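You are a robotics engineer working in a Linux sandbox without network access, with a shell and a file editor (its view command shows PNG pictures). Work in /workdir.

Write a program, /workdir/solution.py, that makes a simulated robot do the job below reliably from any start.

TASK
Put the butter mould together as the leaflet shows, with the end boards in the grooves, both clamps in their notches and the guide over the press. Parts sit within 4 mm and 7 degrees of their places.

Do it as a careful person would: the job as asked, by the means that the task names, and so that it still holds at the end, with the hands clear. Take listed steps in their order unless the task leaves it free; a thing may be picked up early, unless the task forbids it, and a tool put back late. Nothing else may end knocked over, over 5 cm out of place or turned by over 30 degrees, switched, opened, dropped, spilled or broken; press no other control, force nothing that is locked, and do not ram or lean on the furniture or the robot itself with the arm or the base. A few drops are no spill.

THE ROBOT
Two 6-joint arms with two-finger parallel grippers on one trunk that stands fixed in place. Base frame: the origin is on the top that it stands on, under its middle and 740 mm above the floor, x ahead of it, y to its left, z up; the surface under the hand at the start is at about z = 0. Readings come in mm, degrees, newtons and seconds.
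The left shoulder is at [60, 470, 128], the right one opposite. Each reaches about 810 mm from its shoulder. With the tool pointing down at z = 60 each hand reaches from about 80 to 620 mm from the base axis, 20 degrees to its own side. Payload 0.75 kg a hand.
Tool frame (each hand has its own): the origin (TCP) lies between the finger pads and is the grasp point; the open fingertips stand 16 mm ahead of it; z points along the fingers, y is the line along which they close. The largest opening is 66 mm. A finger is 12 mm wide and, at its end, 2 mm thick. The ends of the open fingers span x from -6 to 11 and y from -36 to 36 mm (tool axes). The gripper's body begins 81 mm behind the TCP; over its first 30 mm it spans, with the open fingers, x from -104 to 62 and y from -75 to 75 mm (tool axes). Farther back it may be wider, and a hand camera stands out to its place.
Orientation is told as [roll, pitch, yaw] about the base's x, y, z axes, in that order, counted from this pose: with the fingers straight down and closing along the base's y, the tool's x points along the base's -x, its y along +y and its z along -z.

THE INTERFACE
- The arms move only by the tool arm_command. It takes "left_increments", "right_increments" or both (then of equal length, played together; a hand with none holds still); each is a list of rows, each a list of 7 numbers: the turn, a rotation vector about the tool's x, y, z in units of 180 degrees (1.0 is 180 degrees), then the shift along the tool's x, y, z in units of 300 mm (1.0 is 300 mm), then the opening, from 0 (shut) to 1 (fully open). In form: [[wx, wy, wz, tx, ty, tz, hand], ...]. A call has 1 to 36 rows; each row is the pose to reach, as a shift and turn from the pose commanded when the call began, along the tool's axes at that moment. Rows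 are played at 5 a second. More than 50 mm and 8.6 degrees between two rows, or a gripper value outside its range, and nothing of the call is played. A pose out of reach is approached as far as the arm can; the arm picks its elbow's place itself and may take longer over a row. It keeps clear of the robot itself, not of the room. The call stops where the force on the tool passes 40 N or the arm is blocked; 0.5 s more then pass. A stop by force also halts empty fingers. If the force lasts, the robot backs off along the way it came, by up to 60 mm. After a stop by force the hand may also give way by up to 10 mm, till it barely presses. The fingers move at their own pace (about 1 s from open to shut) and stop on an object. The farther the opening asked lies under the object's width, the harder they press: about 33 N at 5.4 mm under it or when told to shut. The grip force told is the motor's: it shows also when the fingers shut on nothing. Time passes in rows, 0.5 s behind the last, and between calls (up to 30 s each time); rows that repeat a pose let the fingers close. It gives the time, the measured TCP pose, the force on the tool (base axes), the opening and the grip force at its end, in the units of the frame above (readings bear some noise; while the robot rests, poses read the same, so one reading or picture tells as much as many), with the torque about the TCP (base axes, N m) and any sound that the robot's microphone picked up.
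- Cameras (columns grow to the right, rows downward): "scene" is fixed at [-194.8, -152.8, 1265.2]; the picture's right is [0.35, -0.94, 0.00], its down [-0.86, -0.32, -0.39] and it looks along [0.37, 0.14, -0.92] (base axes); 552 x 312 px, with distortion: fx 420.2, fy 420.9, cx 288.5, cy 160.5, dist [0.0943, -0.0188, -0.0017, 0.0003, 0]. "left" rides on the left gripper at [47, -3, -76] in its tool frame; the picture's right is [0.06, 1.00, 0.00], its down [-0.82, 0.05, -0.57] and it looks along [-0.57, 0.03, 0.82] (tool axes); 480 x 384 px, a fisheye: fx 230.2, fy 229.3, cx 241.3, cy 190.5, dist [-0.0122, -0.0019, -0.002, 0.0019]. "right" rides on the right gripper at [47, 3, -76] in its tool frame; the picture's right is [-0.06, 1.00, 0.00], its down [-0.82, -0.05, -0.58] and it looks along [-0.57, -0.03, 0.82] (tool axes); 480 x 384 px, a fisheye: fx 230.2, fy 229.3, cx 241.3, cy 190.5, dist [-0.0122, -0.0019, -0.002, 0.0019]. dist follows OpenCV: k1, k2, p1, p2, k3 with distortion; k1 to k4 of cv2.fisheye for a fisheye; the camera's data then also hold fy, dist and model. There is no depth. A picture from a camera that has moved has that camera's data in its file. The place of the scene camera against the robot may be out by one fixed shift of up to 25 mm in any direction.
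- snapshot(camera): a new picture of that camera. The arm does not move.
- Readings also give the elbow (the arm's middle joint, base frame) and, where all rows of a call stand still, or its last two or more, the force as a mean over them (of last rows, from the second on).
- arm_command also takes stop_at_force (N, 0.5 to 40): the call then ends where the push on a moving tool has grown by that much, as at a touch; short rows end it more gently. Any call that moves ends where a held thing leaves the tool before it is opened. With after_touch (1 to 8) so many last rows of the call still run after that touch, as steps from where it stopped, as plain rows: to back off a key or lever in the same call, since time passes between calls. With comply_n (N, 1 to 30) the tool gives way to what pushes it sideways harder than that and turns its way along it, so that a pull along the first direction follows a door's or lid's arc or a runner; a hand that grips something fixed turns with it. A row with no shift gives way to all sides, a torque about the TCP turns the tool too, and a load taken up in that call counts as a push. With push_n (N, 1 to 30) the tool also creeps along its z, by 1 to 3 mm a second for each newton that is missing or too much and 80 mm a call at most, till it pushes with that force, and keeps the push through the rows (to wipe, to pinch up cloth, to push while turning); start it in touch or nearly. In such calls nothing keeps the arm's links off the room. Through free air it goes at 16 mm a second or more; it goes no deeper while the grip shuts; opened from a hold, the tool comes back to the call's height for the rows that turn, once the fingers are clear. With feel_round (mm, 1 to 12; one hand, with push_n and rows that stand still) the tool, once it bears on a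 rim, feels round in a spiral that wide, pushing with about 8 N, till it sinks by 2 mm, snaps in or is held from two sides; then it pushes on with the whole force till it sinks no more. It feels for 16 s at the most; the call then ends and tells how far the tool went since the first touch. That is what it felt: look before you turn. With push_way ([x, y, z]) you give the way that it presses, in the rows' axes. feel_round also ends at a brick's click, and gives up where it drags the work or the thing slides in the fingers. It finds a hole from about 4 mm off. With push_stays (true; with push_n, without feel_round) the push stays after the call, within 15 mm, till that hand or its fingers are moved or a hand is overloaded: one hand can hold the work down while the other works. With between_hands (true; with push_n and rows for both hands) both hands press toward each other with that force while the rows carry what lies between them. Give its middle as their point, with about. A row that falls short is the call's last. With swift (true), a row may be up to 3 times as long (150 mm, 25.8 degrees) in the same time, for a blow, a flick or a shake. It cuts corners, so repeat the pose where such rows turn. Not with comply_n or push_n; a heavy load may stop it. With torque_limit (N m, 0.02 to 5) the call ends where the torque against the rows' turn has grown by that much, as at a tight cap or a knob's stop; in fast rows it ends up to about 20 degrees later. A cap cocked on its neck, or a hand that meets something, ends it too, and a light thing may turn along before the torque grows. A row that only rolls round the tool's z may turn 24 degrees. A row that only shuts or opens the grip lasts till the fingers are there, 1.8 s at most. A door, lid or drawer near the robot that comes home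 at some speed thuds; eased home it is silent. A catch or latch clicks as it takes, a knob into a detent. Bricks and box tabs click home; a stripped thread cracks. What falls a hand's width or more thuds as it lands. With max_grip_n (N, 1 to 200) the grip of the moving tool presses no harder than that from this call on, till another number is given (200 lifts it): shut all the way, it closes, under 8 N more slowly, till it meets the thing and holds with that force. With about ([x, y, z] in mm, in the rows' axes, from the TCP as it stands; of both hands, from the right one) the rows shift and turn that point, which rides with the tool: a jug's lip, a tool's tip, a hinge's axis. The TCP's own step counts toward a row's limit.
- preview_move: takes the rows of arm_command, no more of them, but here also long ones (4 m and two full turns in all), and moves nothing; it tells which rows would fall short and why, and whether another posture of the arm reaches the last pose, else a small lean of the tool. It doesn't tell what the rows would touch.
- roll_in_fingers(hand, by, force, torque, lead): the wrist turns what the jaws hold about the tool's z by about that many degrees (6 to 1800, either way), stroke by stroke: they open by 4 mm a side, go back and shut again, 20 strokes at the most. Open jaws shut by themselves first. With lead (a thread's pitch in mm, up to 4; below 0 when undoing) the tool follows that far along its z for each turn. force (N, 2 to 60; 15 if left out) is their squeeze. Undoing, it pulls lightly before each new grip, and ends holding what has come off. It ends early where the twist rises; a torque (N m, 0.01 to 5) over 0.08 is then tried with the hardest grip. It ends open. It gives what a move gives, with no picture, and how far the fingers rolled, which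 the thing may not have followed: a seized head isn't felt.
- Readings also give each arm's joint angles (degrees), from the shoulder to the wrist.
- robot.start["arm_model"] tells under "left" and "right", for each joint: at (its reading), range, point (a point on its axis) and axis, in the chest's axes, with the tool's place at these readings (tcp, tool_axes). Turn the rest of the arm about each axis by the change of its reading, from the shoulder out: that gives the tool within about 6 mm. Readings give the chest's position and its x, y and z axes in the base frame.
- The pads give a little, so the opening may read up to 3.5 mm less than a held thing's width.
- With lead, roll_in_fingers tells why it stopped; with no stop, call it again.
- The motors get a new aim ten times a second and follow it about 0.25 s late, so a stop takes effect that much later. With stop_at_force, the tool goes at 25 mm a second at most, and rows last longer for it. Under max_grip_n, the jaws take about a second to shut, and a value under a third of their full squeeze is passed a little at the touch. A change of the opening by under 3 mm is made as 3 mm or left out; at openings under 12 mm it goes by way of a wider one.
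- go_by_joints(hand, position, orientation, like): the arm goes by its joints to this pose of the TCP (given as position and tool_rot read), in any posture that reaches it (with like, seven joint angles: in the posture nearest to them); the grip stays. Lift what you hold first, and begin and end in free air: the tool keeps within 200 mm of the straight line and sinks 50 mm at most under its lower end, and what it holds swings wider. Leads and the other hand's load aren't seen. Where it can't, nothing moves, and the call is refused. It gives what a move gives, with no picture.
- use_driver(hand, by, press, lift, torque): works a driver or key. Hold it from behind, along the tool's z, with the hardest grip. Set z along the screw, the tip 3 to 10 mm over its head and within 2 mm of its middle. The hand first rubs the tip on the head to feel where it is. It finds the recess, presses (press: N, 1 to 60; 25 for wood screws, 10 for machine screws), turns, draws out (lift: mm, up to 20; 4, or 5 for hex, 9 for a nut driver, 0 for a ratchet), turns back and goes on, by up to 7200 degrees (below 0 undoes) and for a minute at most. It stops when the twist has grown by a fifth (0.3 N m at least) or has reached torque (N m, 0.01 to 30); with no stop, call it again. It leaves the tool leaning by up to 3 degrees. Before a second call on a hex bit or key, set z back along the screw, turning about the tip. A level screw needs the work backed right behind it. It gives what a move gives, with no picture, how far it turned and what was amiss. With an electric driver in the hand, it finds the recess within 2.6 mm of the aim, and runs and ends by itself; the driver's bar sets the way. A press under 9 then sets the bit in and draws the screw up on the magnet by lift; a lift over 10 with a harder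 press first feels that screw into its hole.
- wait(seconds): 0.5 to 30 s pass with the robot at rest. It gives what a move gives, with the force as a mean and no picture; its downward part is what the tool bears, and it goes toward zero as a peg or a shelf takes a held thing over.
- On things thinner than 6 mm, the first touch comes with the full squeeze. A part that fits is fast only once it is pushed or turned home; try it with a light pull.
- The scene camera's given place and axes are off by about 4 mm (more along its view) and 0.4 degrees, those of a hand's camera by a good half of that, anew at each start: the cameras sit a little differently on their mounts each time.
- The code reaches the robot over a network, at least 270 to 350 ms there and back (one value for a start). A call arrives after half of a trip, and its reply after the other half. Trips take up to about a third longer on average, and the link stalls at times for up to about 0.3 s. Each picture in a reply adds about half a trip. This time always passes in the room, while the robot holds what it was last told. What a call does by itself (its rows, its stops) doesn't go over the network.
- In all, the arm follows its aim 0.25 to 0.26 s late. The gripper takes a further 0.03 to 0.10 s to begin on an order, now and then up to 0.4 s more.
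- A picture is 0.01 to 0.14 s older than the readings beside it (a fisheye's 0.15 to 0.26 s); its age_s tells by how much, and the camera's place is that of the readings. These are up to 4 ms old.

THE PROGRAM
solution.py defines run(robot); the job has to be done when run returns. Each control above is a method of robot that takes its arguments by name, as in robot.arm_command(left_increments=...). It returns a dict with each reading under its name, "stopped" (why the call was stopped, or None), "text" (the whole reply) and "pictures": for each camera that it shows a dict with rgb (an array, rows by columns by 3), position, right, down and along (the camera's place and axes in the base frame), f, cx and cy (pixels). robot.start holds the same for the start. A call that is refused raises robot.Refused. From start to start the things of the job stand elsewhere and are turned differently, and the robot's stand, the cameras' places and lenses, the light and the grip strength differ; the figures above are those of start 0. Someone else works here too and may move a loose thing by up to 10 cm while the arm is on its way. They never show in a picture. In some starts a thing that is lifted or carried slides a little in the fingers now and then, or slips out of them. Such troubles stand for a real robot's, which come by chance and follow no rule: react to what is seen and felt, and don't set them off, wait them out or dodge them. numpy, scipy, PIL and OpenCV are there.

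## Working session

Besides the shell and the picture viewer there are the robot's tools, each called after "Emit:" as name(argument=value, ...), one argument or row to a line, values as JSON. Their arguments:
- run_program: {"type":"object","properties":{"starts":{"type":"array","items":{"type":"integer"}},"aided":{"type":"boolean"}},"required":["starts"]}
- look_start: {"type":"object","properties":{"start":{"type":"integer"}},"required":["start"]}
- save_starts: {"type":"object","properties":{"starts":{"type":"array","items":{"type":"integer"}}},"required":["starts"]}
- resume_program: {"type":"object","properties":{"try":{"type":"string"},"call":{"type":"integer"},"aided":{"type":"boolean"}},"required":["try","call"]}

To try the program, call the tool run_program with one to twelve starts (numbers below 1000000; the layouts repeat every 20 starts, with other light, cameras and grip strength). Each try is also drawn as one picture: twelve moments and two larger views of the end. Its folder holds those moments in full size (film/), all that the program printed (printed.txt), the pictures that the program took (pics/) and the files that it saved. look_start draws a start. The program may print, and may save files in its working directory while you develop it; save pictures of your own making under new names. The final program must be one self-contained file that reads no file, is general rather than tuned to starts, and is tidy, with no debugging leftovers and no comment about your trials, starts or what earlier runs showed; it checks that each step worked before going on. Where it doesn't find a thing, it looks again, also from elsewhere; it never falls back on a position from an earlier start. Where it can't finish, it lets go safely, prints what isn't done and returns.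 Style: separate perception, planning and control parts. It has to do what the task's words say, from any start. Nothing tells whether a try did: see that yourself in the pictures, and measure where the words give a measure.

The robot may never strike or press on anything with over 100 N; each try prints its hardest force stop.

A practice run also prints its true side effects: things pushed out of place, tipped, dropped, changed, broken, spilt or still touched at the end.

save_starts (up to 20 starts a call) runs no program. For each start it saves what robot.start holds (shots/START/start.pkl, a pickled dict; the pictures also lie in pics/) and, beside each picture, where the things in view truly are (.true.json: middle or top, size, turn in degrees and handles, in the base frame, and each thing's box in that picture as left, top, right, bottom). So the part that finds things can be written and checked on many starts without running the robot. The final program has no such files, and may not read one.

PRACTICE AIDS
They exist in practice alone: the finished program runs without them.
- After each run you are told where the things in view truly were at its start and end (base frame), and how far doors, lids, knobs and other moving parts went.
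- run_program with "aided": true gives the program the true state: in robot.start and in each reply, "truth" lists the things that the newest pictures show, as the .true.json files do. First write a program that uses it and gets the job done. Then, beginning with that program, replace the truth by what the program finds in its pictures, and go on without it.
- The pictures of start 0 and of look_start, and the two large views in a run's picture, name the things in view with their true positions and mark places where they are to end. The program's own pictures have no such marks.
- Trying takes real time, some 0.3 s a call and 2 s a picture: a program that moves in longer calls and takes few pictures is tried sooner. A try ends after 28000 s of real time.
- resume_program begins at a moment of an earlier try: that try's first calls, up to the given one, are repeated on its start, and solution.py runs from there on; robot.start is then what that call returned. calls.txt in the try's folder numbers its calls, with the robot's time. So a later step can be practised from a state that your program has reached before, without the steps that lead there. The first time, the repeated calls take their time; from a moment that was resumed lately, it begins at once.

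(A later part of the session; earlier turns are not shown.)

```bash
cd /workdir; cat src/p5*.py
```

```text
# ======================================================================================
# Perception: finding the things by their colours and keeping track of them
# ======================================================================================

def ways_to_sit(kind):
    """Poses of a part in its seat's frame: first the right one, then riding on a rim, or leaning in its slot."""
    span, level, rim = {"side": (90, 0, 9), "clamp": (SLOT_Y, CLAMP_LEG, 8), "guide": (SLOT_Y + 7, 0, 12)}.get(kind, (50, 0, 10))
    ways = [np.eye(4), shift(z=rim)]
    if kind in ("side", "clamp", "guide"):
        ways += [shift(z=level + rim / 2) @ turn("y", math.degrees(end * rim / span / 2)) @ shift(z=-level) for end in (-1, 1)]
    if kind == "side":
        ways += [shift(z=6.0) @ turn("x", angle) @ shift(z=-4.5) for angle in (-17, 17)]
    return ways


class Stain:
    """Where a picture shows the colour of a kind of thing, though the known bodies would show another."""

    WOODS = [MATERIALS.index(material) for material in ("wood", "pale", "dark")]

    def __init__(self, camera, bodies, kind):
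        self.camera, self.bodies, self.step = camera, bodies, 2 if camera.fisheye else 1
        seen = tones(camera.rgb[::self.step, ::self.step])
        self.rays = camera.rays(self.step * np.indices(seen.shape[:2])[::-1].reshape(2, -1).T)
        self.depth, _, self.expected = cast(bodies, camera.frame[:3, 3], self.rays)
        self.usable = camera.usable[::self.step, ::self.step] > 0
        self.own = MATERIALS.index("felt") if kind == "mat" else SHAPES[kind].material[0]
        seen, known = seen.reshape(-1, 3), self.usable.ravel() & (self.expected != UNKNOWN)
        if known.any():
            errors = (seen - PALETTE[self.expected])[known]
            seen = seen - np.median(errors[errors[:, 0] >= np.median(errors[:, 0])], axis=0)
        self.evidence, self.most = self._evidence(seen), self._evidence(np.tile(PALETTE[self.own], (len(seen), 1)))
        self.image = cv2.resize(self.evidence, camera.usable.shape[::-1], interpolation=cv2.INTER_LINEAR)

    @staticmethod
    def _misfit(seen, material):
        """How unlike a material the tones are, allowing for shade."""
        error, vivid = seen - PALETTE[material], np.abs(PALETTE[material] - PALETTE[MATERIALS.index("table")])
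        shade = np.clip(error[:, :1], -0.7, 0.0) * np.where(np.asarray(material)[..., None] < MATERIALS.index("felt"), Outline.SHADOW, (1, 0, 0))
        allowed = [0.3, 0.03, 0.045] + [0.0, 0.25, 0.25] * vivid + 0.15 * np.abs(shade)
        return np.minimum((((error - shade) / allowed) ** 2).sum(1) + (shade[:, 0] / 0.7) ** 2, 10.0)

    def _evidence(self, seen):
        """For every pixel: how much likelier it shows the thing than what is expected there, from -1 to 1."""
        rivals = [self._misfit(seen, self.expected)] + [self._misfit(seen, wood) + 3.0 for wood in self.WOODS if wood != self.own]
        evidence = np.clip((np.min(rivals, axis=0) - self._misfit(seen, self.own)) / 4, -1, 1).reshape(self.usable.shape)
        return cv2.GaussianBlur((evidence * self.usable).astype(np.float32), (0, 0), 0.8)

    def explained(self, body):
        """How much of the colour a body there would explain; and as a share, less what shows round the body."""
        depth = cast([body], self.camera.frame[:3, 3], self.rays)[0]
        own = (depth < cast([], self.camera.frame[:3, 3], self.rays)[0]).reshape(self.usable.shape)
        wide, near = (cv2.dilate(own.astype(np.uint8), np.ones((size, size), np.uint8)) for size in (9, 5))
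        front = (depth < self.depth).reshape(own.shape) & own
        amount, most = float(self.evidence[front].sum()), max(self.most[front].sum(), 0.4 * own.sum(), 1.0)
        ring = np.maximum(self.evidence[(wide > near) & self.usable], 0.0)
        return amount, amount / most - ring.sum() / max(len(ring), 1)


def likely_places(stain, kind, area):
    """For each way a thing may rest, the few frames in an area at which most of its colour shows."""
    shape, camera = SHAPES[kind], stain.camera
    step = 12.0 if kind == "mat" else 6.0
    spots = np.stack(np.meshgrid(*(np.arange(low, high + step, step) for low, high in area.T), [0.0]), -1)[:, :, 0]
    spots[..., 2] = cv2.medianBlur(np.rint(heights_under(stain.bodies, spots)).astype(np.uint8), 9)
    spots = spots.reshape(-1, 3)
    for mat in (body for body in stain.bodies if body.kind == "mat"):
        near = cv2.dilate(stain.image, np.ones((31, 31) if camera.fisheye else (9, 9), np.uint8))
        near = camera.sample(camera.project(spots + (0, 0, 12))[None], near)[0] > 0.3
        spots = spots[near & (apply(inverse(mat.frame), spots)[:, 0] < LEAFLET_X)]
    skin = shape.skin[np.random.default_rng(0).permutation(len(shape.skin))[:150 if kind == "mat" else 70]]
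    size, sights, places = shape.high - shape.low, unit(spots - camera.frame[:3, 3]), []
    for number, rest in enumerate(resting_poses(kind) if len(spots) else ()):
        period = 180 if kind != "side" and abs(rest[2, 2]) > 0.99 else 360
        yaws = np.arange(-24, 25, 3) if kind == "mat" else np.arange(0, period, 10)
        turned = [turn("z", yaw) @ rest for yaw in yaws]
        shares = np.array([camera.sample(camera.project(spots[:, None] + apply(frame, skin)), stain.image).mean(1)
                           for frame in turned])
        areas = np.array([np.abs(sights @ frame[:3, :3]) @ (size.prod() / size) for frame in turned])
        scores = shares * (shares > 0.1) * np.sqrt(areas)
        for _ in range(3 if number else 4):
            way, spot = np.unravel_index(scores.argmax(), scores.shape)
            if scores[way, spot] > 0:
                places.append(pose(spots[spot]) @ turned[way])
            apart = np.linalg.norm(spots - spots[spot], axis=1)
            scores *= np.where(apart < 50, 0.8, 1.0) * ~np.outer(np.abs(wrap(yaws - yaws[way], period)) < 25, apart < 20)
    return places


def ways_to_rest(bodies, kind, frame):
    """A frame itself, unless the thing would be deep in another; and lowered and tilted onto what lies under it."""
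    shape = SHAPES[kind]
    points, middle = apply(frame, shape.skin), apply(frame, shape.middle)
    slopes = np.column_stack([np.ones(len(points)), (points - middle)[:, :2]])
    room = points[:, 2] - heights_under(bodies, points)
    rise, along_x, along_y = linprog((1, 0, 0), -slopes, room, bounds=[(None, None), (-0.6, 0.6), (-0.6, 0.6)]).x
    settled = nudged(frame, np.array([0, 0, rise, math.atan(along_y), -math.atan(along_x), 0]), middle)
    if max(distance(frame, settled)) < 3.0:
        return [frame]
    return [frame, settled] if np.mean(room < -4.0) < 0.25 else [settled]


def find_lens(camera, told_lens):
    """A hand camera's true pose in the tool's frame, from where the open fingers show in its picture."""
    camera.frame, fingers = told_lens, Body("fingers", np.eye(4))
    for roots in finger_points(FULL_OPENING, FINGER.skin[np.abs(FINGER.skin[:, 2] + 44) < 8]):
        camera.hide(roots, 12)
    fit = Fit(camera, told_lens[:3, 3], [fingers], block_diag(spread(2.2, 0.15), spread(0.02, 0.005)), [fingers])
    return camera.frame if fit.quality("fingers") > 0.5 else told_lens


@dataclass(frozen=True)
class Sighting:
    """A place where a thing might be."""

    merit: float
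    share: float                                   # of its edge points that were found
    cover: float                                   # how well its colour shows there
    frame: np.ndarray
    belief: tuple                                  # what would then be believed


class Eyes:
    """Takes pictures and keeps the belief in step with them."""

    MATCHED = 0.55                                 # the share of edge points that confirms a place
    SURE = 0.8                                     # with this share no other place is looked for
    PRESENT = 0.4                                  # with less a thing isn't there
    FOUND = 0.27                                   # the least product of this share and the cover of its colour
    SURPRISE = 2.5                                 # the merit by which a less likely story has to be better
    ENOUGH = 25                                    # so many edge points must show to judge by

    def __init__(self, robot, belief):
        self.robot, self.belief = robot, belief
        self.firm = set()                          # things confirmed by a hand's camera
        self.seated = {}                           # for each filled seat: the part in it
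        self.match = {}                            # for each thing: the share of its edges in the last fit
        self.stood = {}                            # for a thing that went missing: where it last was upright
        self.last_told = {}                        # for each hand: its pose at the last picture

    def group(self, name):
        """The things that move with this one."""
        if name == "mat":
            return [name] + [body.name for body in self.belief.others(name, *(held for held, _ in self.belief.held.values()))]
        mould = ["base", *self.seated.values()]
        return mould if name in mould else [name]

    def snapshot(self, name):
        return Camera(name, self.robot.snapshot(camera=name)["pictures"][name])

    def scene_picture(self, joints):
        """A new picture of the scene camera, without what the arms cover at these readings."""
        camera = self.snapshot("scene")
        self.belief.aim(camera)
        for side in SIDES:
            for points in arm_hulls(side, joints[side]):
                if apply(inverse(camera.frame), points)[:, 2].min() > 0:
                    camera.hide(points, 2)
        return camera

    def hand_picture(self, side, told_tool, opening):
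        """A new picture of a hand at rest with these readings."""
        camera = self.snapshot(side)
        camera.told = told_tool
        self.prepare(camera, opening)
        self.belief.aim(camera)
        return camera

    def prepare(self, camera, opening):
        """Leave out the hand's own fingers, and allow for the way it has come since its last picture."""
        mount = self.belief.mounts[camera.name]
        camera.frame, camera.jaws = mount.lens, (mount.lens, opening)
        for corners, _ in FINGER_PIECES:
            lines = np.linspace(corners[:, None], corners[None], 7).reshape(-1, 3)
            for points in finger_points(opening, lines):
                camera.hide(points, 4)
        mm, degrees = distance(self.last_told.get(camera.name, camera.told), camera.told)
        self.belief.fade(camera.name, 0.93 * math.exp(-mm / 150 - degrees / 60))
        self.last_told[camera.name] = camera.told

    def find_mat(self, camera):
        """Find the mat, with the boards in its racks, in a picture of the scene."""
        belief, saved = self.belief, self.belief.save()
        for frame in likely_places(Stain(camera, [], "mat"), "mat", np.array([(180.0, -160.0), (470.0, 160.0)])):
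            belief.put("mat", frame, spread(0.1, 0.02))
            for kind, racks in (("side", SIDE_RACKS), ("end", END_RACKS)):
                for number, rack in enumerate(racks, 1):
                    belief.put(f"{kind} {number}", frame @ rack, spread((1.0, 0.4, 0.2), (0.2, 0.05, 0.3)))
            belief.loosen(list(belief.bodies), spread((16.0, 16.0, 0.1), (0.02, 0.02, 2.0)))
            if belief.observe(camera, list(belief.bodies)).quality("mat") > self.PRESENT:
                self.firm = set(belief.bodies)
                return True
            belief.restore(saved)
        return False

    def take_stock(self, camera):
        """See in a picture of the scene whether the mat has been shifted, and which loose parts have left their places."""
        self._follow(camera, self.group("mat"), [self.doubt_at_rest("mat", mm, mm / 4) for mm in (0.1, 8.0, 35.0)], self.PRESENT)
        for body in self.belief.others("mat", *self.group("base")):
            if not self._follow(camera, [body.name], [self.doubt_at_rest(body.name, 1.5, 1.5)], self.PRESENT).get(body.name, True):
                if self.match[body.name] < self.PRESENT:
                    self.lose(body.name)

    def find(self, camera, name, around=None, radius=130.0):
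        """Search a picture for a thing, everywhere or round a point. If it isn't found nothing changes."""
        belief, kind, group = self.belief, kind_of(name), self.group(name)
        belief.aim(camera)
        saved, others = belief.save(), belief.others(*group)
        riders = {part: inverse(belief[name].frame) @ belief[part].frame for part in group[1:]}
        area = WORK_AREA if around is None else np.clip(around[:2] + [[-radius], [radius]], *WORK_AREA)
        stain = Stain(camera, others, kind)

        def attempt(frame):
            belief.put(name, frame, spread(0.2, 0.1))
            for part, place in riders.items():
                belief.attach(part, frame @ place, name, spread(0.5, 0.3))
            belief.loosen(group, self.doubt_at_rest(name, 5.0, 6.0))
            fit = belief.observe(camera, group)
            share = fit.quality(*group) * (sum(fit.shown.values()) >= 3 * self.ENOUGH)
            amount, cover = stain.explained(belief[name])
            usual = 1.0 if lean(frame) < 135 else 0.8
            sighting = Sighting(usual * share ** 2 * amount, share, cover, belief[name].frame, belief.save())
            belief.restore(saved)
            belief.aim(camera)
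            return sighting

        frames = [way for frame in likely_places(stain, kind, area) for way in ways_to_rest(others, kind, frame)]
        sightings = [attempt(frame) for frame in frames + ([belief[name].frame] if name in belief.bodies else [])]
        sightings += [attempt(each.frame) for each in sorted(sightings, key=lambda each: -each.merit)[:3] if each.share < 0.9]
        sightings = [each for each in sightings if each.share > self.MATCHED and each.share * each.cover > self.FOUND]
        if not sightings:
            return False
        best = max(sightings, key=lambda each: each.merit)
        self.match[name] = best.share
        self._note_standing(name)
        belief.restore(best.belief)
        belief.loosen(group, self.doubt_at_rest(name, 2.0, 2.0))
        self.firm -= set(group)
        if kind == "end" and name in self.stood:
            self._turn_foot_back(belief[name])
        return True

    def make_sure(self, camera, name, verdict):
        """Whether a thing is where a near picture has just been searched for it; unless it fits well, try other poses."""
        if verdict.get(name) and (self.match.get(name, 0.0) > self.SURE or len(self.group(name)) > 1):
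            return True
        return self.find(camera, name, self.belief[name].middle, 45.0) or bool(verdict.get(name))

    def _note_standing(self, name):
        if name in self.belief.bodies and lean(self.belief[name].frame) < 30:
            self.stood[name] = self.belief[name].middle

    def _turn_foot_back(self, body):
        """An end board looks the same both ways up; when it falls over, its foot stays nearer to where it stood."""
        if body.frame[:3, 2] @ (unit((body.middle - self.stood[body.name]) * (1, 1, 0)) + (0, 0, 1)) < 0:
            body.frame = body.frame @ pose(body.shape.middle) @ turn("y", 180) @ pose(-body.shape.middle)

    def doubt_at_rest(self, name, mm, degrees):
        """A thing that stands or lies flat on a level surface can only slide and turn; otherwise it may also lean."""
        body = self.belief[name]
        if len(self.group(name)) == 1:
            points = apply(body.frame, body.shape.skin)
            feet = points[points[:, 2] < points[:, 2].min() + 8.0][::2]
            floor = heights_under(self.belief.others(name), feet[:, None] + [(-6, -6, 0), (-6, 6, 0), (6, -6, 0), (6, 6, 0)])
            if np.ptp(floor) > 2.0 or abs(wrap(lean(body.frame), 90)) > 3.0 or abs(feet[:, 2].min() - floor.mean()) > 4.0:
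                return spread((mm, mm, 0.5 * mm), (0.7 * degrees, 0.7 * degrees, degrees))
        return spread((mm, mm, 0.06 * mm), (0.03 * degrees, 0.03 * degrees, degrees))

    def track(self, camera, wanted=None):
        """Update the belief from a hand's picture, above all about a wanted thing and about what is held.

        Returns, for each thing that should show well in it, whether it is where it is believed to be.
        """
        belief = self.belief
        belief.aim(camera)
        held = belief.held.get(camera.name, [None])[0]
        for body in belief.others("mat", *self.seated.values()):
            belief.loosen(self.group(body.name), spread((0.1, 0.1, 0.02), (0.01, 0.01, 0.06)))
        self._confine(0.85)
        shown = {body.name: Outline(camera, body, belief.others(), 60).count for body in belief.others(held)}
        names = [name for name in shown if shown[name] >= 6]
        target = [name for name in self.group(wanted) if name in names]
        verdict = self._anchor(camera, [name for name in names if name in self.firm and name not in target])
        if held:
            verdict.update(self._follow(camera, [held], self._slides(camera, held)))
        if target:
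            moves = [self.doubt_at_rest(self.group(wanted)[0], mm, 0.7 * mm) for mm in (0.3, 3.0, 10.0)]
            verdict.update(self._follow(camera, target, moves))
        for name in names:
            if name not in self.firm and name not in target and shown[name] >= 40:
                verdict.update(self._follow(camera, [name], [self.doubt_at_rest(name, 1.5, 1.5)]))
        belief.aim(camera)
        return verdict

    def shows_mould(self, verdict):
        """Whether what track() has told agrees with the believed place of the mould."""
        return np.mean([verdict[name] for name in self.group("base") if name in verdict] or [1.0]) > 0.3

    def _slides(self, camera, name):
        """How a held thing may have moved in the fingers: hardly, by a slide, or by a turn about their tips."""
        tool = camera.frame @ inverse(self.belief.mounts[camera.name].lens)
        roll = 2.0 if kind_of(name) in ("press", "guide") else 0.1
        link = lever(self.belief[name].middle - apply(tool, (3.0, 0.0, FINGERTIP - 6.0)))
        return [link @ spread(mm, degrees, tool) @ link.T for mm, degrees in (
            ((0.3, 0.05, 0.3), (roll / 4, 0.3, 0.05)), ((3.5, 0.2, 5.0), (roll, 4.0, roll)), ((2.0, 0.2, 2.0), (roll, 10.0, roll)))]

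    def _judge(self, fit, names):
        return {name: fit.quality(name) > self.MATCHED for name in names if fit.shown[name] >= self.ENOUGH}

    def _anchor(self, camera, names):
        """Fix the camera by the things that are known well, leaving out those that don't match."""
        belief, saved = self.belief, self.belief.save()
        if not names:
            return {}
        fit = belief.observe(camera, names)
        verdict = self._judge(fit, names)
        if all(verdict.values()):
            return verdict
        best = (0.0, saved)
        good = [name for name in names if verdict.get(name, True)]
        for subset, widened in ((good, False), (names, True), (["mat"], True)):
            belief.restore(saved)
            if widened:
                belief.unsettle(camera.name, spread(6.0, 2.5))
            if subset and set(subset) <= set(names):
                fit = belief.observe(camera, subset)
                if fit.quality(*subset) > self.MATCHED and fit.merit - self.SURPRISE * widened > best[0]:
                    best = (fit.merit - self.SURPRISE * widened, belief.save())
                    verdict.update(self._judge(fit, subset))
        belief.restore(best[1])
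        return verdict

    def _follow(self, camera, names, moves, least=MATCHED):
        """Fit things that may have moved together, under each allowance for that, and keep the best fit."""
        belief, saved, fits = self.belief, self.belief.save(), []
        for rank, move in enumerate(moves):
            if rank < 2 or max(fit.quality(*names) for _, fit, _ in fits) < self.SURE:
                belief.loosen(self.group(names[0]), move)
                fit = belief.observe(camera, names)
                fits.append((fit.merit - self.SURPRISE * rank, fit, belief.save()))
                belief.restore(saved)
        _, fit, fitted = max(fits, key=lambda each: each[0])
        self.match[names[0]] = fit.quality(*names)
        if sum(fit.shown.values()) < self.ENOUGH:
            return {}
        if fit.quality(*names) < least:
            return {name: False for name in names}
        belief.restore(fitted)
        if camera.fisheye and sum(fit.shown.values()) > 2 * self.ENOUGH:
            self.firm.update(names)
        return {names[0]: True, **self._judge(fit, names)}

    def examine(self, camera, seat):
        """Try in a picture each way in which the part of a seat may sit.

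        Returns the merit of each, and the best share of edges found; None if the part doesn't show.
        """
        belief, saved, fits = self.belief, self.belief.save(), []
        name, place = self.seated[seat], self.belief["base"].frame @ SEATS[seat]
        belief.loosen(self.group("base"), self.doubt_at_rest("base", 0.5, 0.3))
        loosened = belief.save()
        for number, way in enumerate(ways_to_sit(kind_of(seat))):
            belief.attach(name, place @ way, "base", spread((1.2, 1.2, 0.8), (2.5, 0.8, 1.0), place) if number else 2 * self._play(name, place))
            fits.append(belief.observe(camera, [name]))
            belief.restore(loosened)
        belief.restore(saved)
        belief.aim(camera)
        if fits[0].shown[name] < self.ENOUGH:
            return None
        return np.array([fit.merit for fit in fits]), max(fit.quality(name) for fit in fits)

    # ---- what the hands do to the things

    def grab(self, side, name, tool, hold):
        """The fingers have shut on a thing, drawing it to their middle."""
        belief = self.belief
        grip = inverse(tool) @ belief[name].frame
        belief.held[side] = (name, inverse(belief.mounts[side].lens) @ shift(y=-(grip @ hold)[1, 3]) @ grip)
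        roll = 1.5 if kind_of(name) in ("press", "guide") else 0.4
        belief.put(name, belief[name].frame, spread((1.0, 0.8, 1.0), (roll, 1.0, 0.8), tool))

    def release(self, side, tool):
        """The fingers have let go of their thing, which stays about where it was."""
        belief = self.belief
        name, grip = belief.held.pop(side)
        belief.put(name, tool @ belief.mounts[side].lens @ grip, spread(2.0, 2.0))
        self.firm.discard(name)

    def lose(self, name):
        """A thing has slipped out of the fingers or left its seat, and may be anywhere."""
        self.belief.held = {side: held for side, held in self.belief.held.items() if held[0] != name}
        self.firm.discard(name)
        self._note_standing(name)
        del self.belief.bodies[name]

    def seat(self, name, seat, frame):
        """A part has gone into its seat, and from now on moves with the mould."""
        self.belief.attach(name, frame, "base", self._play(name, frame))
        self.seated[seat] = name
        self.firm.add(name)

    def disturb(self):
        """Allow that a touch has shifted the mould, and the parts within their play."""
        self.belief.loosen(self.group("base"), spread((1.0, 1.0, 0.05), (0.03, 0.03, 0.6)))
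        self._confine(0.6)

    @staticmethod
    def _play(name, frame):
        """How far a part can move in its seat."""
        return spread((0.4, 0.45, 0.25), (0.6, 0.2, 0.35), frame) * (2.5 if kind_of(name) in ("press", "guide") else 1.0)

    def _confine(self, kept):
        """Seated parts move within their play: keep only a share of what was seen of them."""
        for seat, name in self.seated.items():
            place = self.belief["base"].frame @ SEATS[seat]
            if place[:3, 0] @ self.belief[name].frame[:3, 0] < 0:
                place = place @ turn("z", 180)
            self.belief.attach(name, place, "base", self._play(name, place), kept)
```

```bash
cd /workdir; cat src/p6*.py src/p7*.py
```

```text
# ======================================================================================
# Control: moving a soft arm
# ======================================================================================

class Trouble(Exception):
    """A step didn't work out; what is said tells why."""


def read_pose(reply, side):
    rotation = Rotation.from_euler("xyz", reply[side + "_tool_rot"], degrees=True).as_matrix()
    return pose(reply[side + "_position"], rotation) @ DOWN


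class Arm:
    """Moves one arm to true poses.

    A joint stops short of its command by its friction, so the command leads in the way the joint is
    going. What is still missing after a move through free air is added to the next commands.
    """

    FRICTION = np.array([0.18, 0.75, 0.2, 0.1, 0.15, 0.18])
    SMALLEST = np.array([0.07, 0.3, 0.12, 0.12, 0.12, 0.12])

    def __init__(self, robot, side, mount):
        self.robot, self.side, self.mount = robot, side, mount
        self.opening, self.lead, self.sag = FULL_OPENING, np.zeros(6), np.zeros(6)
        self._read(robot.start)
        self.command = tool_pose(side, self.joints)

    @property
    def tool(self):
        return self.mount.tool(self.joints)

    def _read(self, reply):
        self.told, self.width = read_pose(reply, self.side), reply[self.side + "_grip_width"]
        self.joints, self.load = joint_angles(self.side, self.told), reply[self.side + "_wrist_force"][2]

    def _play(self, poses):
        """Command the poses, one a row. If the robot ends the call early, its command is where it stands."""
        for first in range(0, len(poses), 36):
            steps = [inverse(self.command) @ each for each in poses[first:first + 36]]
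            rows = [[*Rotation.from_matrix(step[:3, :3]).as_rotvec() / np.pi, *step[:3, 3] / 300,
                     self.opening / FULL_OPENING] for step in steps]
            try:
                reply = self.robot.arm_command(**{self.side + "_increments": np.array(rows).tolist()})
            except self.robot.Refused as refusal:
                raise Trouble(f"the {self.side} arm refused to move: {refusal}") from refusal
            self._read(reply)
            self.command = poses[first:first + 36][-1]
            if reply["stopped"] or "out of reach" in reply["text"]:
                self.command, self.lead = tool_pose(self.side, self.joints - self.sag), np.zeros(6)
                raise Trouble(f"the {self.side} arm was stopped: {reply['stopped'] or 'out of reach'}")

    def follow(self, path, touching=False):
        """Pass through joint positions, a row for each."""
        poses, previous = [], self.joints
        moving = np.abs(np.array(path) - self.joints).max(0) > self.SMALLEST
        for joints in path:
            change = np.where(moving, joints - previous, 0.0)
            self.lead = np.clip(self.lead + change / 0.08, -1.0, 1.0)
            last, goal = poses[-1] if poses else self.command, tool_pose(self.side, joints + self.lead * self.FRICTION - self.sag)
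            mm, degrees = distance(last, goal)
            poses += between(last, goal, int(max(mm / 48, degrees / 8.3)) + 1)
            previous = joints
        far = np.abs(path[-1] - self.joints).max() > 3.0
        self._play(poses + 2 * poses[-1:])
        if not touching or self.tool[2, 3] < self.mount.tool(path[-1])[2, 3] - 1.0:
            self.sag = np.clip(self.sag + (0.8 if far else 0.5) * (self.joints - path[-1]), -3.0, 3.0)

    def line(self, start, goal, step):
        """Joint positions along a straight way between two tool poses."""
        mm, degrees = distance(start, goal)
        return [self.mount.joints(each) for each in between(start, goal, int(max(mm / step, 5 * degrees / step)) + 1)]

    def move(self, goal, step=8.0, touching=False):
        """Go straight to a tool pose, at so many mm a row."""
        path = self.line(self.tool, goal, step)
        if min(map(slack, path)) < min(-4.0, slack(self.joints) - 0.5):
            raise Trouble(f"the {self.side} arm can't reach there")
        self.follow(path, touching)

    def raised(self, tool, height):
        """The tool pose that much higher, drawn in toward the shoulder as far as the arm needs."""
        inward = unit((shoulder(self.side) - tool[:3, 3]) * (1, 1, 0))
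        for way in range(0, 200, 4):
            higher = pose(way * inward + (0, 0, height)) @ tool
            joints = self.mount.joints(higher)
            if joints[2] > 26 and joints[4] < 121:
                break
        return higher

    def travel(self, goal, cruise, step=40.0):
        """Go to a tool pose by way of a height: up, across by the joints, and down."""
        ends = []
        for tool in (self.tool, goal):
            rise = max(cruise - tool[2, 3], 0.0)
            ends.append([self.mount.joints(self.raised(tool, rise * k / 6) if k and rise else tool) for k in range(7)])
        corners = np.array([self.joints] + ends[0][1:] + ends[1][::-1])
        speeds = np.array([9.0, 9.0, 9.0, 6.0, 6.0, 5.2])
        length = np.concatenate([[0.0], np.cumsum(np.linalg.norm(np.diff(corners, axis=0) * speeds, axis=1) + 1e-6)])
        count = int(length[-1] / step) + 3
        pace = np.minimum(np.minimum(np.arange(count) + 1.0, count - np.arange(count)), 3.0)
        way = np.cumsum(pace) / pace.sum() * length[-1]
        self.follow(list(np.array([np.interp(way, length, column) for column in corners.T]).T))

    def relax(self):
        """Stop pressing on whatever the tool touches."""
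        self.lead = np.zeros(6)
        goal = tool_pose(self.side, self.joints - self.sag)
        self._play(between(self.command, goal, int(distance(self.command, goal)[0] / 10) + 1))

    def set_opening(self, opening):
        """Open or shut the fingers, and wait till they are there."""
        rows = 2 + int(abs(opening - self.width) / 13)
        self.opening = opening
        self._play([self.command] * rows)


# ======================================================================================
# Planning: where the parts belong, how to take them, and where the base should stand
# ======================================================================================

@dataclass(frozen=True)
class Handling:
    """How a kind of part is pinched and put in."""

    width: float                                   # between the fingers
    tips: float                                    # height of the fingertips in the part's frame
    angles: tuple                                  # turns about z of the closing line, from the y axis
    gates: tuple                                   # heights over its seat at which it has to fit into something
    play: tuple                                    # how exactly it has to arrive there, along and across
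    last: float = 2.5                              # the height from which it slides home by its own weight
    release: float = 11.0                          # by so much the fingers open to let it go
    offsets: tuple = (0.0,)                        # places of the pinch along the part
    edge: tuple = ()                               # a lower edge that goes through the last gate first,
    tilt: float = 0.0                              # with the part tilted by so much


HANDLING = {"side": Handling(14.0, 42.0, (0, 180), (9.0,), (1.4, 0.9), release=24.0, edge=(90, 0, 0), tilt=3.5),
            "end": Handling(10.0, 36.0, (0, 180), (65.0,), (1.0, 0.7), 11.0, 20.0, (0.0, -7.0, 7.0, -13.0, 13.0)),
            "clamp": Handling(14.0, 29.0, (0, 180), (28.0, 8.0), (1.2, 0.9), 1.0, edge=(0, 7, CLAMP_LEG), tilt=15.0),
            "press": Handling(28.0, 76.0, tuple(range(0, 360, 15)), (65.0,), (0.9, 0.9), release=16.0),
            "guide": Handling(48.0, 15.0, tuple(a + b for a in (0, 180) for b in range(-45, 46, 15)), (35.0, 12.0), (1.0, 1.0))}

# Pinches for a part that has fallen over: the point between the fingers, the axis they close along, the width there.
# A side is too high for the fingers, so it is taken by the lug between a notch and its end.
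ODD_PINCHES = {"side": [((x, 0, z), 0, 5.5) for x in (-87.25, 87.25) for z in (70, 72, 74, 76, 78)],
               "end": [((x, 0, 33), 2, 65.0) for x in (-27, -20, -13, 13, 20, 27)],
               "clamp": [((x, 0, 29), axis, width) for x in (-36, -28, 28, 36) for axis, width in ((1, 14.0), (2, 18.0))],
               "press": [((0, 0, 45), axis, 19.0) for axis in (0, 1)],
               "guide": [((x, 0, 20), axis, width) for x in (-37, 37) for axis, width in ((1, 22.0), (2, 16.0))]}
HOVER = 18.0                                       # the height over a gate from which the seat is looked at
LIFT = 32.0                                        # the height at which a taken part is looked at


def seat_frame(belief, seat, seated):
    """Where a part belongs, going by where the parts that take it truly stand."""
    base, frame = belief["base"].frame, SEATS[seat]
    if kind_of(seat) == "side":
        return base @ shift(y=0.2 * np.sign(frame[1, 3])) @ frame

    def top(other, x=0.0):
        body = belief[seated[other]]
        return apply(inverse(base) @ body.frame, (x, 0, body.shape.high[2]))

    near, far = top("side -y", frame[0, 3]), top("side +y", -frame[0, 3])
    middle, yaw = (near + far) / 2, math.degrees(math.atan2(near[0] - far[0], far[1] - near[1]))
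    if seat == "press":
        middle[0], yaw = (top("end -x")[0] + top("end +x")[0]) / 2, yaw / 2
    if seat == "guide":
        knob = top("press")
        middle, yaw = np.clip(middle * (0, 1, 0), knob - 0.9, knob + 0.9), 0.0
    return base @ shift(middle[0], middle[1], frame[2, 3]) @ turn("z", yaw) @ pose(rotation=frame[:3, :3])


def pinch(tips, angle, tilt):
    """The tool's pose with its fingertips at a point, turned about z and tilted about the closing line."""
    return pose(tips) @ turn("z", angle) @ turn("y", tilt) @ DOWN @ shift(z=-FINGERTIP)


def aslant(tool):
    """The shift that raises a tool by 1 mm and keeps between its fingers what is there."""
    closing = tool[:3, 1]
    return (np.array([0.0, 0.0, 1.0]) - closing[2] * closing) / (1.0 - closing[2] ** 2)


def pole_clearance(points):
    return np.hypot(points[:, 0], points[:, 1]).min() - 50


def clearance(belief, points, *ignored):
    """The least distance of points from the things, the table, the robot's pole and the leaflet."""
    gaps = [body.shape.gap(apply(inverse(body.frame), points)) for body in belief.others(*ignored)]
    ahead = apply(inverse(belief["mat"].frame), points)[:, 0]
    return min(gaps + [points[:, 2].min(), pole_clearance(points), (LEAFLET_X + 0.6 * (points[:, 2] - 30) - ahead).min()])


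def rack_clearance(belief, points):
    return RACKS.gap(apply(inverse(belief["mat"].frame), points * (1, 1, 0) + (0, 0, MAT_TOP + 6)))


def hand_clearance(belief, tool, opening, *ignored):
    """The room round the fingers; the palm has to keep farther off."""
    fingers = clearance(belief, apply(tool, np.vstack(finger_points(opening))), *ignored)
    return min(fingers, clearance(belief, apply(tool, PALM.skin)) - 8.0)


def hands_apart(giving, taking):
    """The room between two hands on the same part, while the taking one comes in."""
    points = np.vstack([*finger_points(taking.opening), PALM.skin])
    points = np.vstack([apply(inverse(giving.hold) @ taking.hold @ shift(z=-back), points) for back in (0, 12, 30)])
    fingers = min(FINGER.gap(points * (1, side, 1) - (0, giving.width / 2, 0)) for side in (1, -1))
    return min(fingers, PALM.gap(points) - 8.0)


def strain(arm, tools):
    """What it costs an arm to take these poses; infinite if it can't."""
    joints = [arm.mount.joints(tool) for tool in tools]
    least = min(map(slack, joints))
    return np.inf if least < 4.0 else 40.0 / (least - 2.0) + 0.01 * max(abs(q[5]) for q in joints)


@dataclass(frozen=True)
class Grasp:
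    arm: Arm
    hold: np.ndarray                               # the tool's pose in the part's frame
    width: float
    opening: float


@dataclass(frozen=True)
class Plan:
    """How a part is lifted; and, if it is to be put in, by which grasp, in which seat and which way round."""

    lifting: Grasp
    putting: Grasp = None
    seat: str = None
    half: np.ndarray = None
    offer: np.ndarray = None                       # the part's frame when it is handed over
    goal: np.ndarray = None                        # for the base: its new frame


def fitting_opening(belief, name, hold, width):
    """The widest opening with which the fingers can come down round a part; None if there is none."""
    body, openings = belief[name], [min(width + room, FULL_OPENING) for room in (40, 24, 16, 11)]
    tools = [pose(up * aslant(body.frame @ hold)) @ body.frame @ hold for up in (0, 14, 28)]

    def room(tool, opening):
        own = body.shape.gap(apply(inverse(body.frame) @ tool, np.vstack(finger_points(opening))))
        return min(hand_clearance(belief, tool, opening, name), own + 0.5)

    gaps = [min(room(tool, opening) for tool in tools) for opening in openings]
    best = int(np.argmax(np.minimum(gaps, 5.0)))
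    return openings[best] if gaps[best] > 0.4 else None


def holds(kind):
    """The pinches of a standing part, each with what it costs."""
    handling = HANDLING[kind]
    for angle, tilt, offset in itertools.product(handling.angles, range(-42, 43, 6), handling.offsets):
        hold = pinch((offset, 0, handling.tips + 4 * abs(math.sin(math.radians(tilt)))), angle, tilt)
        cost = (tilt / 12) ** 2 + abs(wrap(angle, 180)) / 45 + abs(offset) / 12
        if kind == "end":                          # its lean shows only if the camera sees its narrow face
            cost += max(0.0, SHAPES[kind].high[0] + 20 - abs(apply(hold, LENS)[0])) / 4
        yield hold, cost


def odd_holds(body):
    """The pinches of a part in any pose that come from above, each with its width and what it costs."""
    for (point, axis, width), sign, angle in itertools.product(ODD_PINCHES[body.kind], (1, -1), np.radians(range(0, 360, 15))):
        closing, first, second = np.roll(np.eye(3), -axis, 0)
        fingers = math.cos(angle) * first + math.sin(angle) * second
        site = pose(point, np.column_stack([np.cross(sign * closing, fingers), sign * closing, fingers]))
        slant = lean(body.frame @ site @ DOWN)
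        for depth in (6.0, 4.0, 2.0) if slant < 52 else ():
            hold = site @ shift(z=depth - FINGERTIP)
            if body.shape.gap(apply(hold, np.vstack(finger_points(width + 3.0)))) > 0.3:
                cost = (slant / 20) ** 2 - depth / 2
                if body.kind == "side":            # as much of the lug as possible should be between the fingers
                    cost += apply(hold, (3.75, 0, FINGERTIP - 4))[2] / 2
                if body.kind == "end":             # the finger that comes down last should meet the bevelled foot
                    cost += abs(point[0]) / 7 - sign
                yield hold, width, cost


def lifting_strain(arm, body, hold):
    tool = body.frame @ hold
    if lean(tool @ DOWN) > 56:
        return np.inf
    return strain(arm, [tool, pose((LIFT + 15) * aslant(tool)) @ tool]) / 2


def placings(arm, kind, hold, goals):
    """How an arm could bring a part that it holds so to the goals: (cost, seat, half turn, tool's pose there)."""
    for (seat, frame), half in itertools.product(goals.items(), half_turns(kind)):
        cost = strain(arm, [frame @ shift(z=up) @ half @ hold for up in (0, HANDLING[kind].gates[0] + HOVER)])
        if cost < np.inf:
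            yield cost, seat, half, frame @ half @ hold


def cheapest(options, count=None):
    """The options that are possible, without their costs, the cheapest first."""
    return [option[1:] for option in sorted(options, key=lambda option: option[0])[:count] if option[0] < np.inf]


def plan_direct(belief, arms, name, goals):
    """The easiest way for one hand to take a part and put it at one of the goals; None if there is none."""
    body, handling, options = belief[name], HANDLING[kind_of(name)], []
    for arm, (hold, cost) in itertools.product(arms, holds(body.kind)):
        cost += lifting_strain(arm, body, hold)
        if cost < np.inf:
            options += [(cost + more, arm, hold, *rest) for more, *rest in placings(arm, body.kind, hold, goals)]
    for arm, hold, seat, half, tool in cheapest(options, 150):
        if hand_clearance(belief, tool, handling.width + handling.release, name) > 0.0:
            opening = fitting_opening(belief, name, hold, handling.width)
            if opening:
                grasp = Grasp(arm, hold, handling.width, opening)
                return Plan(grasp, grasp, seat, half)
    return None


def liftings(belief, arms, name, pinches):
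    """The grasps with which a part can be lifted, the easiest first. The pinches are (hold, width, cost)."""
    options = [(cost + lifting_strain(arm, belief[name], hold), arm, hold, width)
               for (hold, width, cost), arm in itertools.product(pinches, arms)]
    for arm, hold, width in cheapest(options, 250):
        opening = fitting_opening(belief, name, hold, width)
        if opening:
            yield Grasp(arm, hold, width, opening)


def plan_lifting(belief, arms, name):
    """The easiest way to lift a part; None if there is none."""
    kind = kind_of(name)
    for pinches in (((hold, HANDLING[kind].width, cost) for hold, cost in holds(kind)), odd_holds(belief[name])):
        for grasp in liftings(belief, arms, name, pinches):
            return Plan(grasp)
    return None


def plan_offer(giving, taking):
    """The best frame for a part while one hand takes it from the other, each leaning to its own side; or None."""
    first, second = giving.hold[:3, 2], taking.hold[:3, 2]
    if not -0.6 < first @ second < 0.45:
        return None
    across, up = unit(first - second) * SIDES[giving.arm.side], -unit(first + second)
    centred = inverse(pose((giving.hold + taking.hold)[:3, 3] / 2, np.column_stack([np.cross(across, up), across, up])))
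    offers = [shift(x, 0, 225) @ turn("z", yaw) @ turn("y", pitch) @ centred
              for x in (280, 340) for yaw in (0, -25, 25) for pitch in (0, -20)]
    costs = [sum(strain(grasp.arm, [offer @ grasp.hold @ shift(z=-back) for back in (0, 70)]) for grasp in (giving, taking))
             for offer in offers]
    return offers[int(np.argmin(costs))] if min(costs) < 14.0 else None


def plan_handover(belief, arms, name, goals):
    """How one hand lifts a fallen part and the other takes it over to put it in; None if there is no way."""
    kind, handling, takers = kind_of(name), HANDLING[kind_of(name)], {}
    for arm in arms:
        options = [(cost + more, hold, *rest) for hold, cost in holds(kind) for more, *rest in placings(arm, kind, hold, goals)]
        takers[arm] = [(Grasp(arm, hold, handling.width, min(handling.width + 28.0, FULL_OPENING)), seat, half)
                       for hold, seat, half, tool in cheapest(options, 60)
                       if hand_clearance(belief, tool, handling.width + handling.release, name) > 0.0]
    givers = [arm for arm in arms if any(takers[other] for other in arms if other is not arm)]
    for giving in itertools.islice(liftings(belief, givers, name, odd_holds(belief[name])), 24):
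        for taking, seat, half in (taker for arm in arms if arm is not giving.arm for taker in takers[arm]):
            offer = plan_offer(giving, taking) if hands_apart(giving, taking) > 4.0 else None
            if offer is not None:
                return Plan(giving, taking, seat, half, offer)
    return None


def plan_straightening(arms, upright):
    """The easiest pinch of a side that should stand in this frame."""
    options = [(cost + strain(arm, [shift(z=up) @ upright @ hold for up in (0, 55)]), arm, hold)
               for arm, (hold, cost) in itertools.product(arms, holds("side"))]
    _, arm, hold = min(options, key=lambda option: option[0])
    return Grasp(arm, hold, HANDLING["side"].width, FULL_OPENING)


def free_place(belief, arm, name, hold, keep_clear=()):
    """The nearest roomy place on the mat where an arm can set down what it holds; None if there is none."""
    body, mat = belief[name], belief["mat"].frame
    rests = [rest @ half for rest in resting_poses(body.kind) for half in half_turns(body.kind)]
    rest = min(rests, key=lambda rest: lean(rest @ hold @ DOWN) + lean(rest) / 3)
    taken = [Body("base", frame) for frame in (belief["base"].frame, *keep_clear)]
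    places = [mat @ shift(x, y, MAT_TOP) @ turn("z", yaw) @ rest
              for x in range(-130, 131, 20) for y in range(-250, 251, 20) for yaw in range(0, 360, 30)]
    places.sort(key=lambda frame: np.dot(distance(body.frame, frame), (1.0, 0.6)))
    for margin, frame in itertools.product((30.0, 20.0, 10.0), places):
        if (np.abs(apply(inverse(mat) @ frame, body.shape.corners)[:, :2]) > MAT_HALF - 5).any():
            continue
        points = apply(frame, body.shape.skin) * (1, 1, 0) + (0, 0, MAT_TOP + 8)
        if (min(other.shape.gap(apply(inverse(other.frame), points), 60.0) for other in taken) >= 1.5 * margin
                and min(clearance(belief, points + (0, 0, 12), name, "mat"), rack_clearance(belief, points)) >= margin
                and strain(arm, [shift(z=up) @ frame @ hold for up in (0, 50)]) < 6.0
                and hand_clearance(belief, frame @ hold, arm.width + 24, name, "mat") >= margin / 2):
            return frame
    return None


def workable(belief, arms, base, seats, tilts):
    """Whether the base would stand firm there, with every seat in reach of the arm on its parts' side."""
    loads = apply(inverse(belief["mat"].frame) @ base, [(x, y, 0) for x in (-68, 68) for y in (-44, 44)])
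    if (np.abs(loads[:, :2]) > MAT_HALF).any():
        return False

    def suits(arm, handling, tool):
        return (arm.mount.joints(shift(z=handling.gates[0] + HOVER) @ tool)[2] > 31 and slack(arm.mount.joints(tool)) > 6
                and pole_clearance(apply(tool, PALM.corners)) > 20)

    for seat in seats:
        handling, arm = HANDLING[kind_of(seat)], arms["left" if kind_of(seat) in ("side", "press") else "right"]
        angles = (0, 180) if len(handling.angles) == 2 else (0, -45, 45, 180, 135, 225)
        if not any(suits(arm, handling, base @ SEATS[seat] @ pinch((0, 0, handling.tips), angle, tilt))
                   for angle in angles for tilt in tilts):
            return False
    return True


def plan_base_move(belief, arms, ignored=()):
    """The nearest workable place that the base can be moved to by its rim, and how; None if there is none."""
    start = belief["base"].frame
    level = shift(start[0, 3], start[1, 3], MAT_TOP) @ turn("z", heading(start))
    moves = itertools.product(range(-144, 145, 12), range(-144, 145, 12), range(-90, 91, 10))
    moves = sorted(moves, key=lambda move: math.hypot(move[0], move[1], 1.2 * move[2]))
    skin = SHAPES["base"].skin
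    skin = skin[(np.abs(skin[:, :2]) > (104, 64)).any(1) & (skin[:, 2] > 8)]

    def room(frame):
        points = apply(frame, skin)
        return min(clearance(belief, points, "base", "mat", *ignored), rack_clearance(belief, points))

    for tilts, margin in (((0, -10, 10), 14.0), ((0, -20, 20), 6.0), ((0, -20, 20, -32, 32), 3.0)):
        for x, y, yaw in moves:
            goal = shift(x, y) @ level @ turn("z", yaw)
            if not (workable(belief, arms, shift(x=-6) @ goal, (), tilts) and workable(belief, arms, goal, SEATS, tilts)):
                continue
            if room(goal) < margin or min(map(room, between(level, goal, 8))) < min(4.0, room(level) - 0.5):
                continue
            grasp = rim_grasp(belief, arms, [start] + between(level, goal, 3), ignored)
            if grasp:
                return Plan(grasp, goal=goal)
    return None


def rim_grasp(belief, arms, frames, ignored):
    """The easiest pinch of the base's rim, one finger in a slot, that can follow it through the frames."""
    options = []
    for arm, y, x, angle, tilt in itertools.product(arms.values(), (-59, 59), (0, -30, 30), (0, 180), (0, -12, 12)):
        hold = pinch((x, y, SLOT_FLOOR + 2.0 + abs(tilt) / 12), angle, tilt)
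        tools = [frame @ hold for frame in frames]
        rolls = [arm.mount.joints(tool)[5] for tool in tools]
        if np.ptp(rolls) < 150:
            cost = strain(arm, tools + [shift(z=50) @ tools[0], shift(z=50) @ tools[-1]])
            options.append((cost + (tilt / 8) ** 2 + abs(x) / 20 + tools[0][0, 3] / 20, arm, hold, tools))
    for arm, hold, tools in cheapest(options):
        if all(hand_clearance(belief, tool, 30.0, "base", "mat", *ignored) > 6.0 for tool in tools):
            return Grasp(arm, hold, 18.0, 30.0)
    return None


def plan_clearing(belief, arms):
    """A loose part that keeps the base from a workable place, with the frames that the base would pass."""
    loose = [name for name in belief.bodies if kind_of(name) in ("clamp", "press", "guide")]
    plan = plan_base_move(belief, arms, loose)
    if plan is None or not loose:
        return None
    way = between(belief["base"].frame, plan.goal, 4)
    return min(loose, key=lambda name: min(SHAPES["base"].gap(apply(inverse(frame) @ belief[name].frame,
                                                                     belief[name].shape.skin)) for frame in way)), way


def viewpoint(arms, spot, range_):
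    """An arm and a tool pose from which the hand's camera looks at a spot; None if there is none."""
    options = []
    for arm, tilt, yaw in itertools.product(arms, range(0, -41, -10), (0, -30, 30)):
        away = spot - shoulder(arm.side)
        tool = pinch((0, 0, 0), math.degrees(math.atan2(away[1], away[0])) + yaw, tilt)
        tool = pose(spot - apply(tool, LENS + range_ * np.array([-0.2, 0.0, 1.0]))) @ tool
        if tool[2, 3] > 140:
            options.append((strain(arm, [tool]) + (tilt / 20) ** 2 + abs(yaw) / 30 + np.linalg.norm(away) / 100, arm, tool))
    return next(iter(cheapest(options)), None)
```

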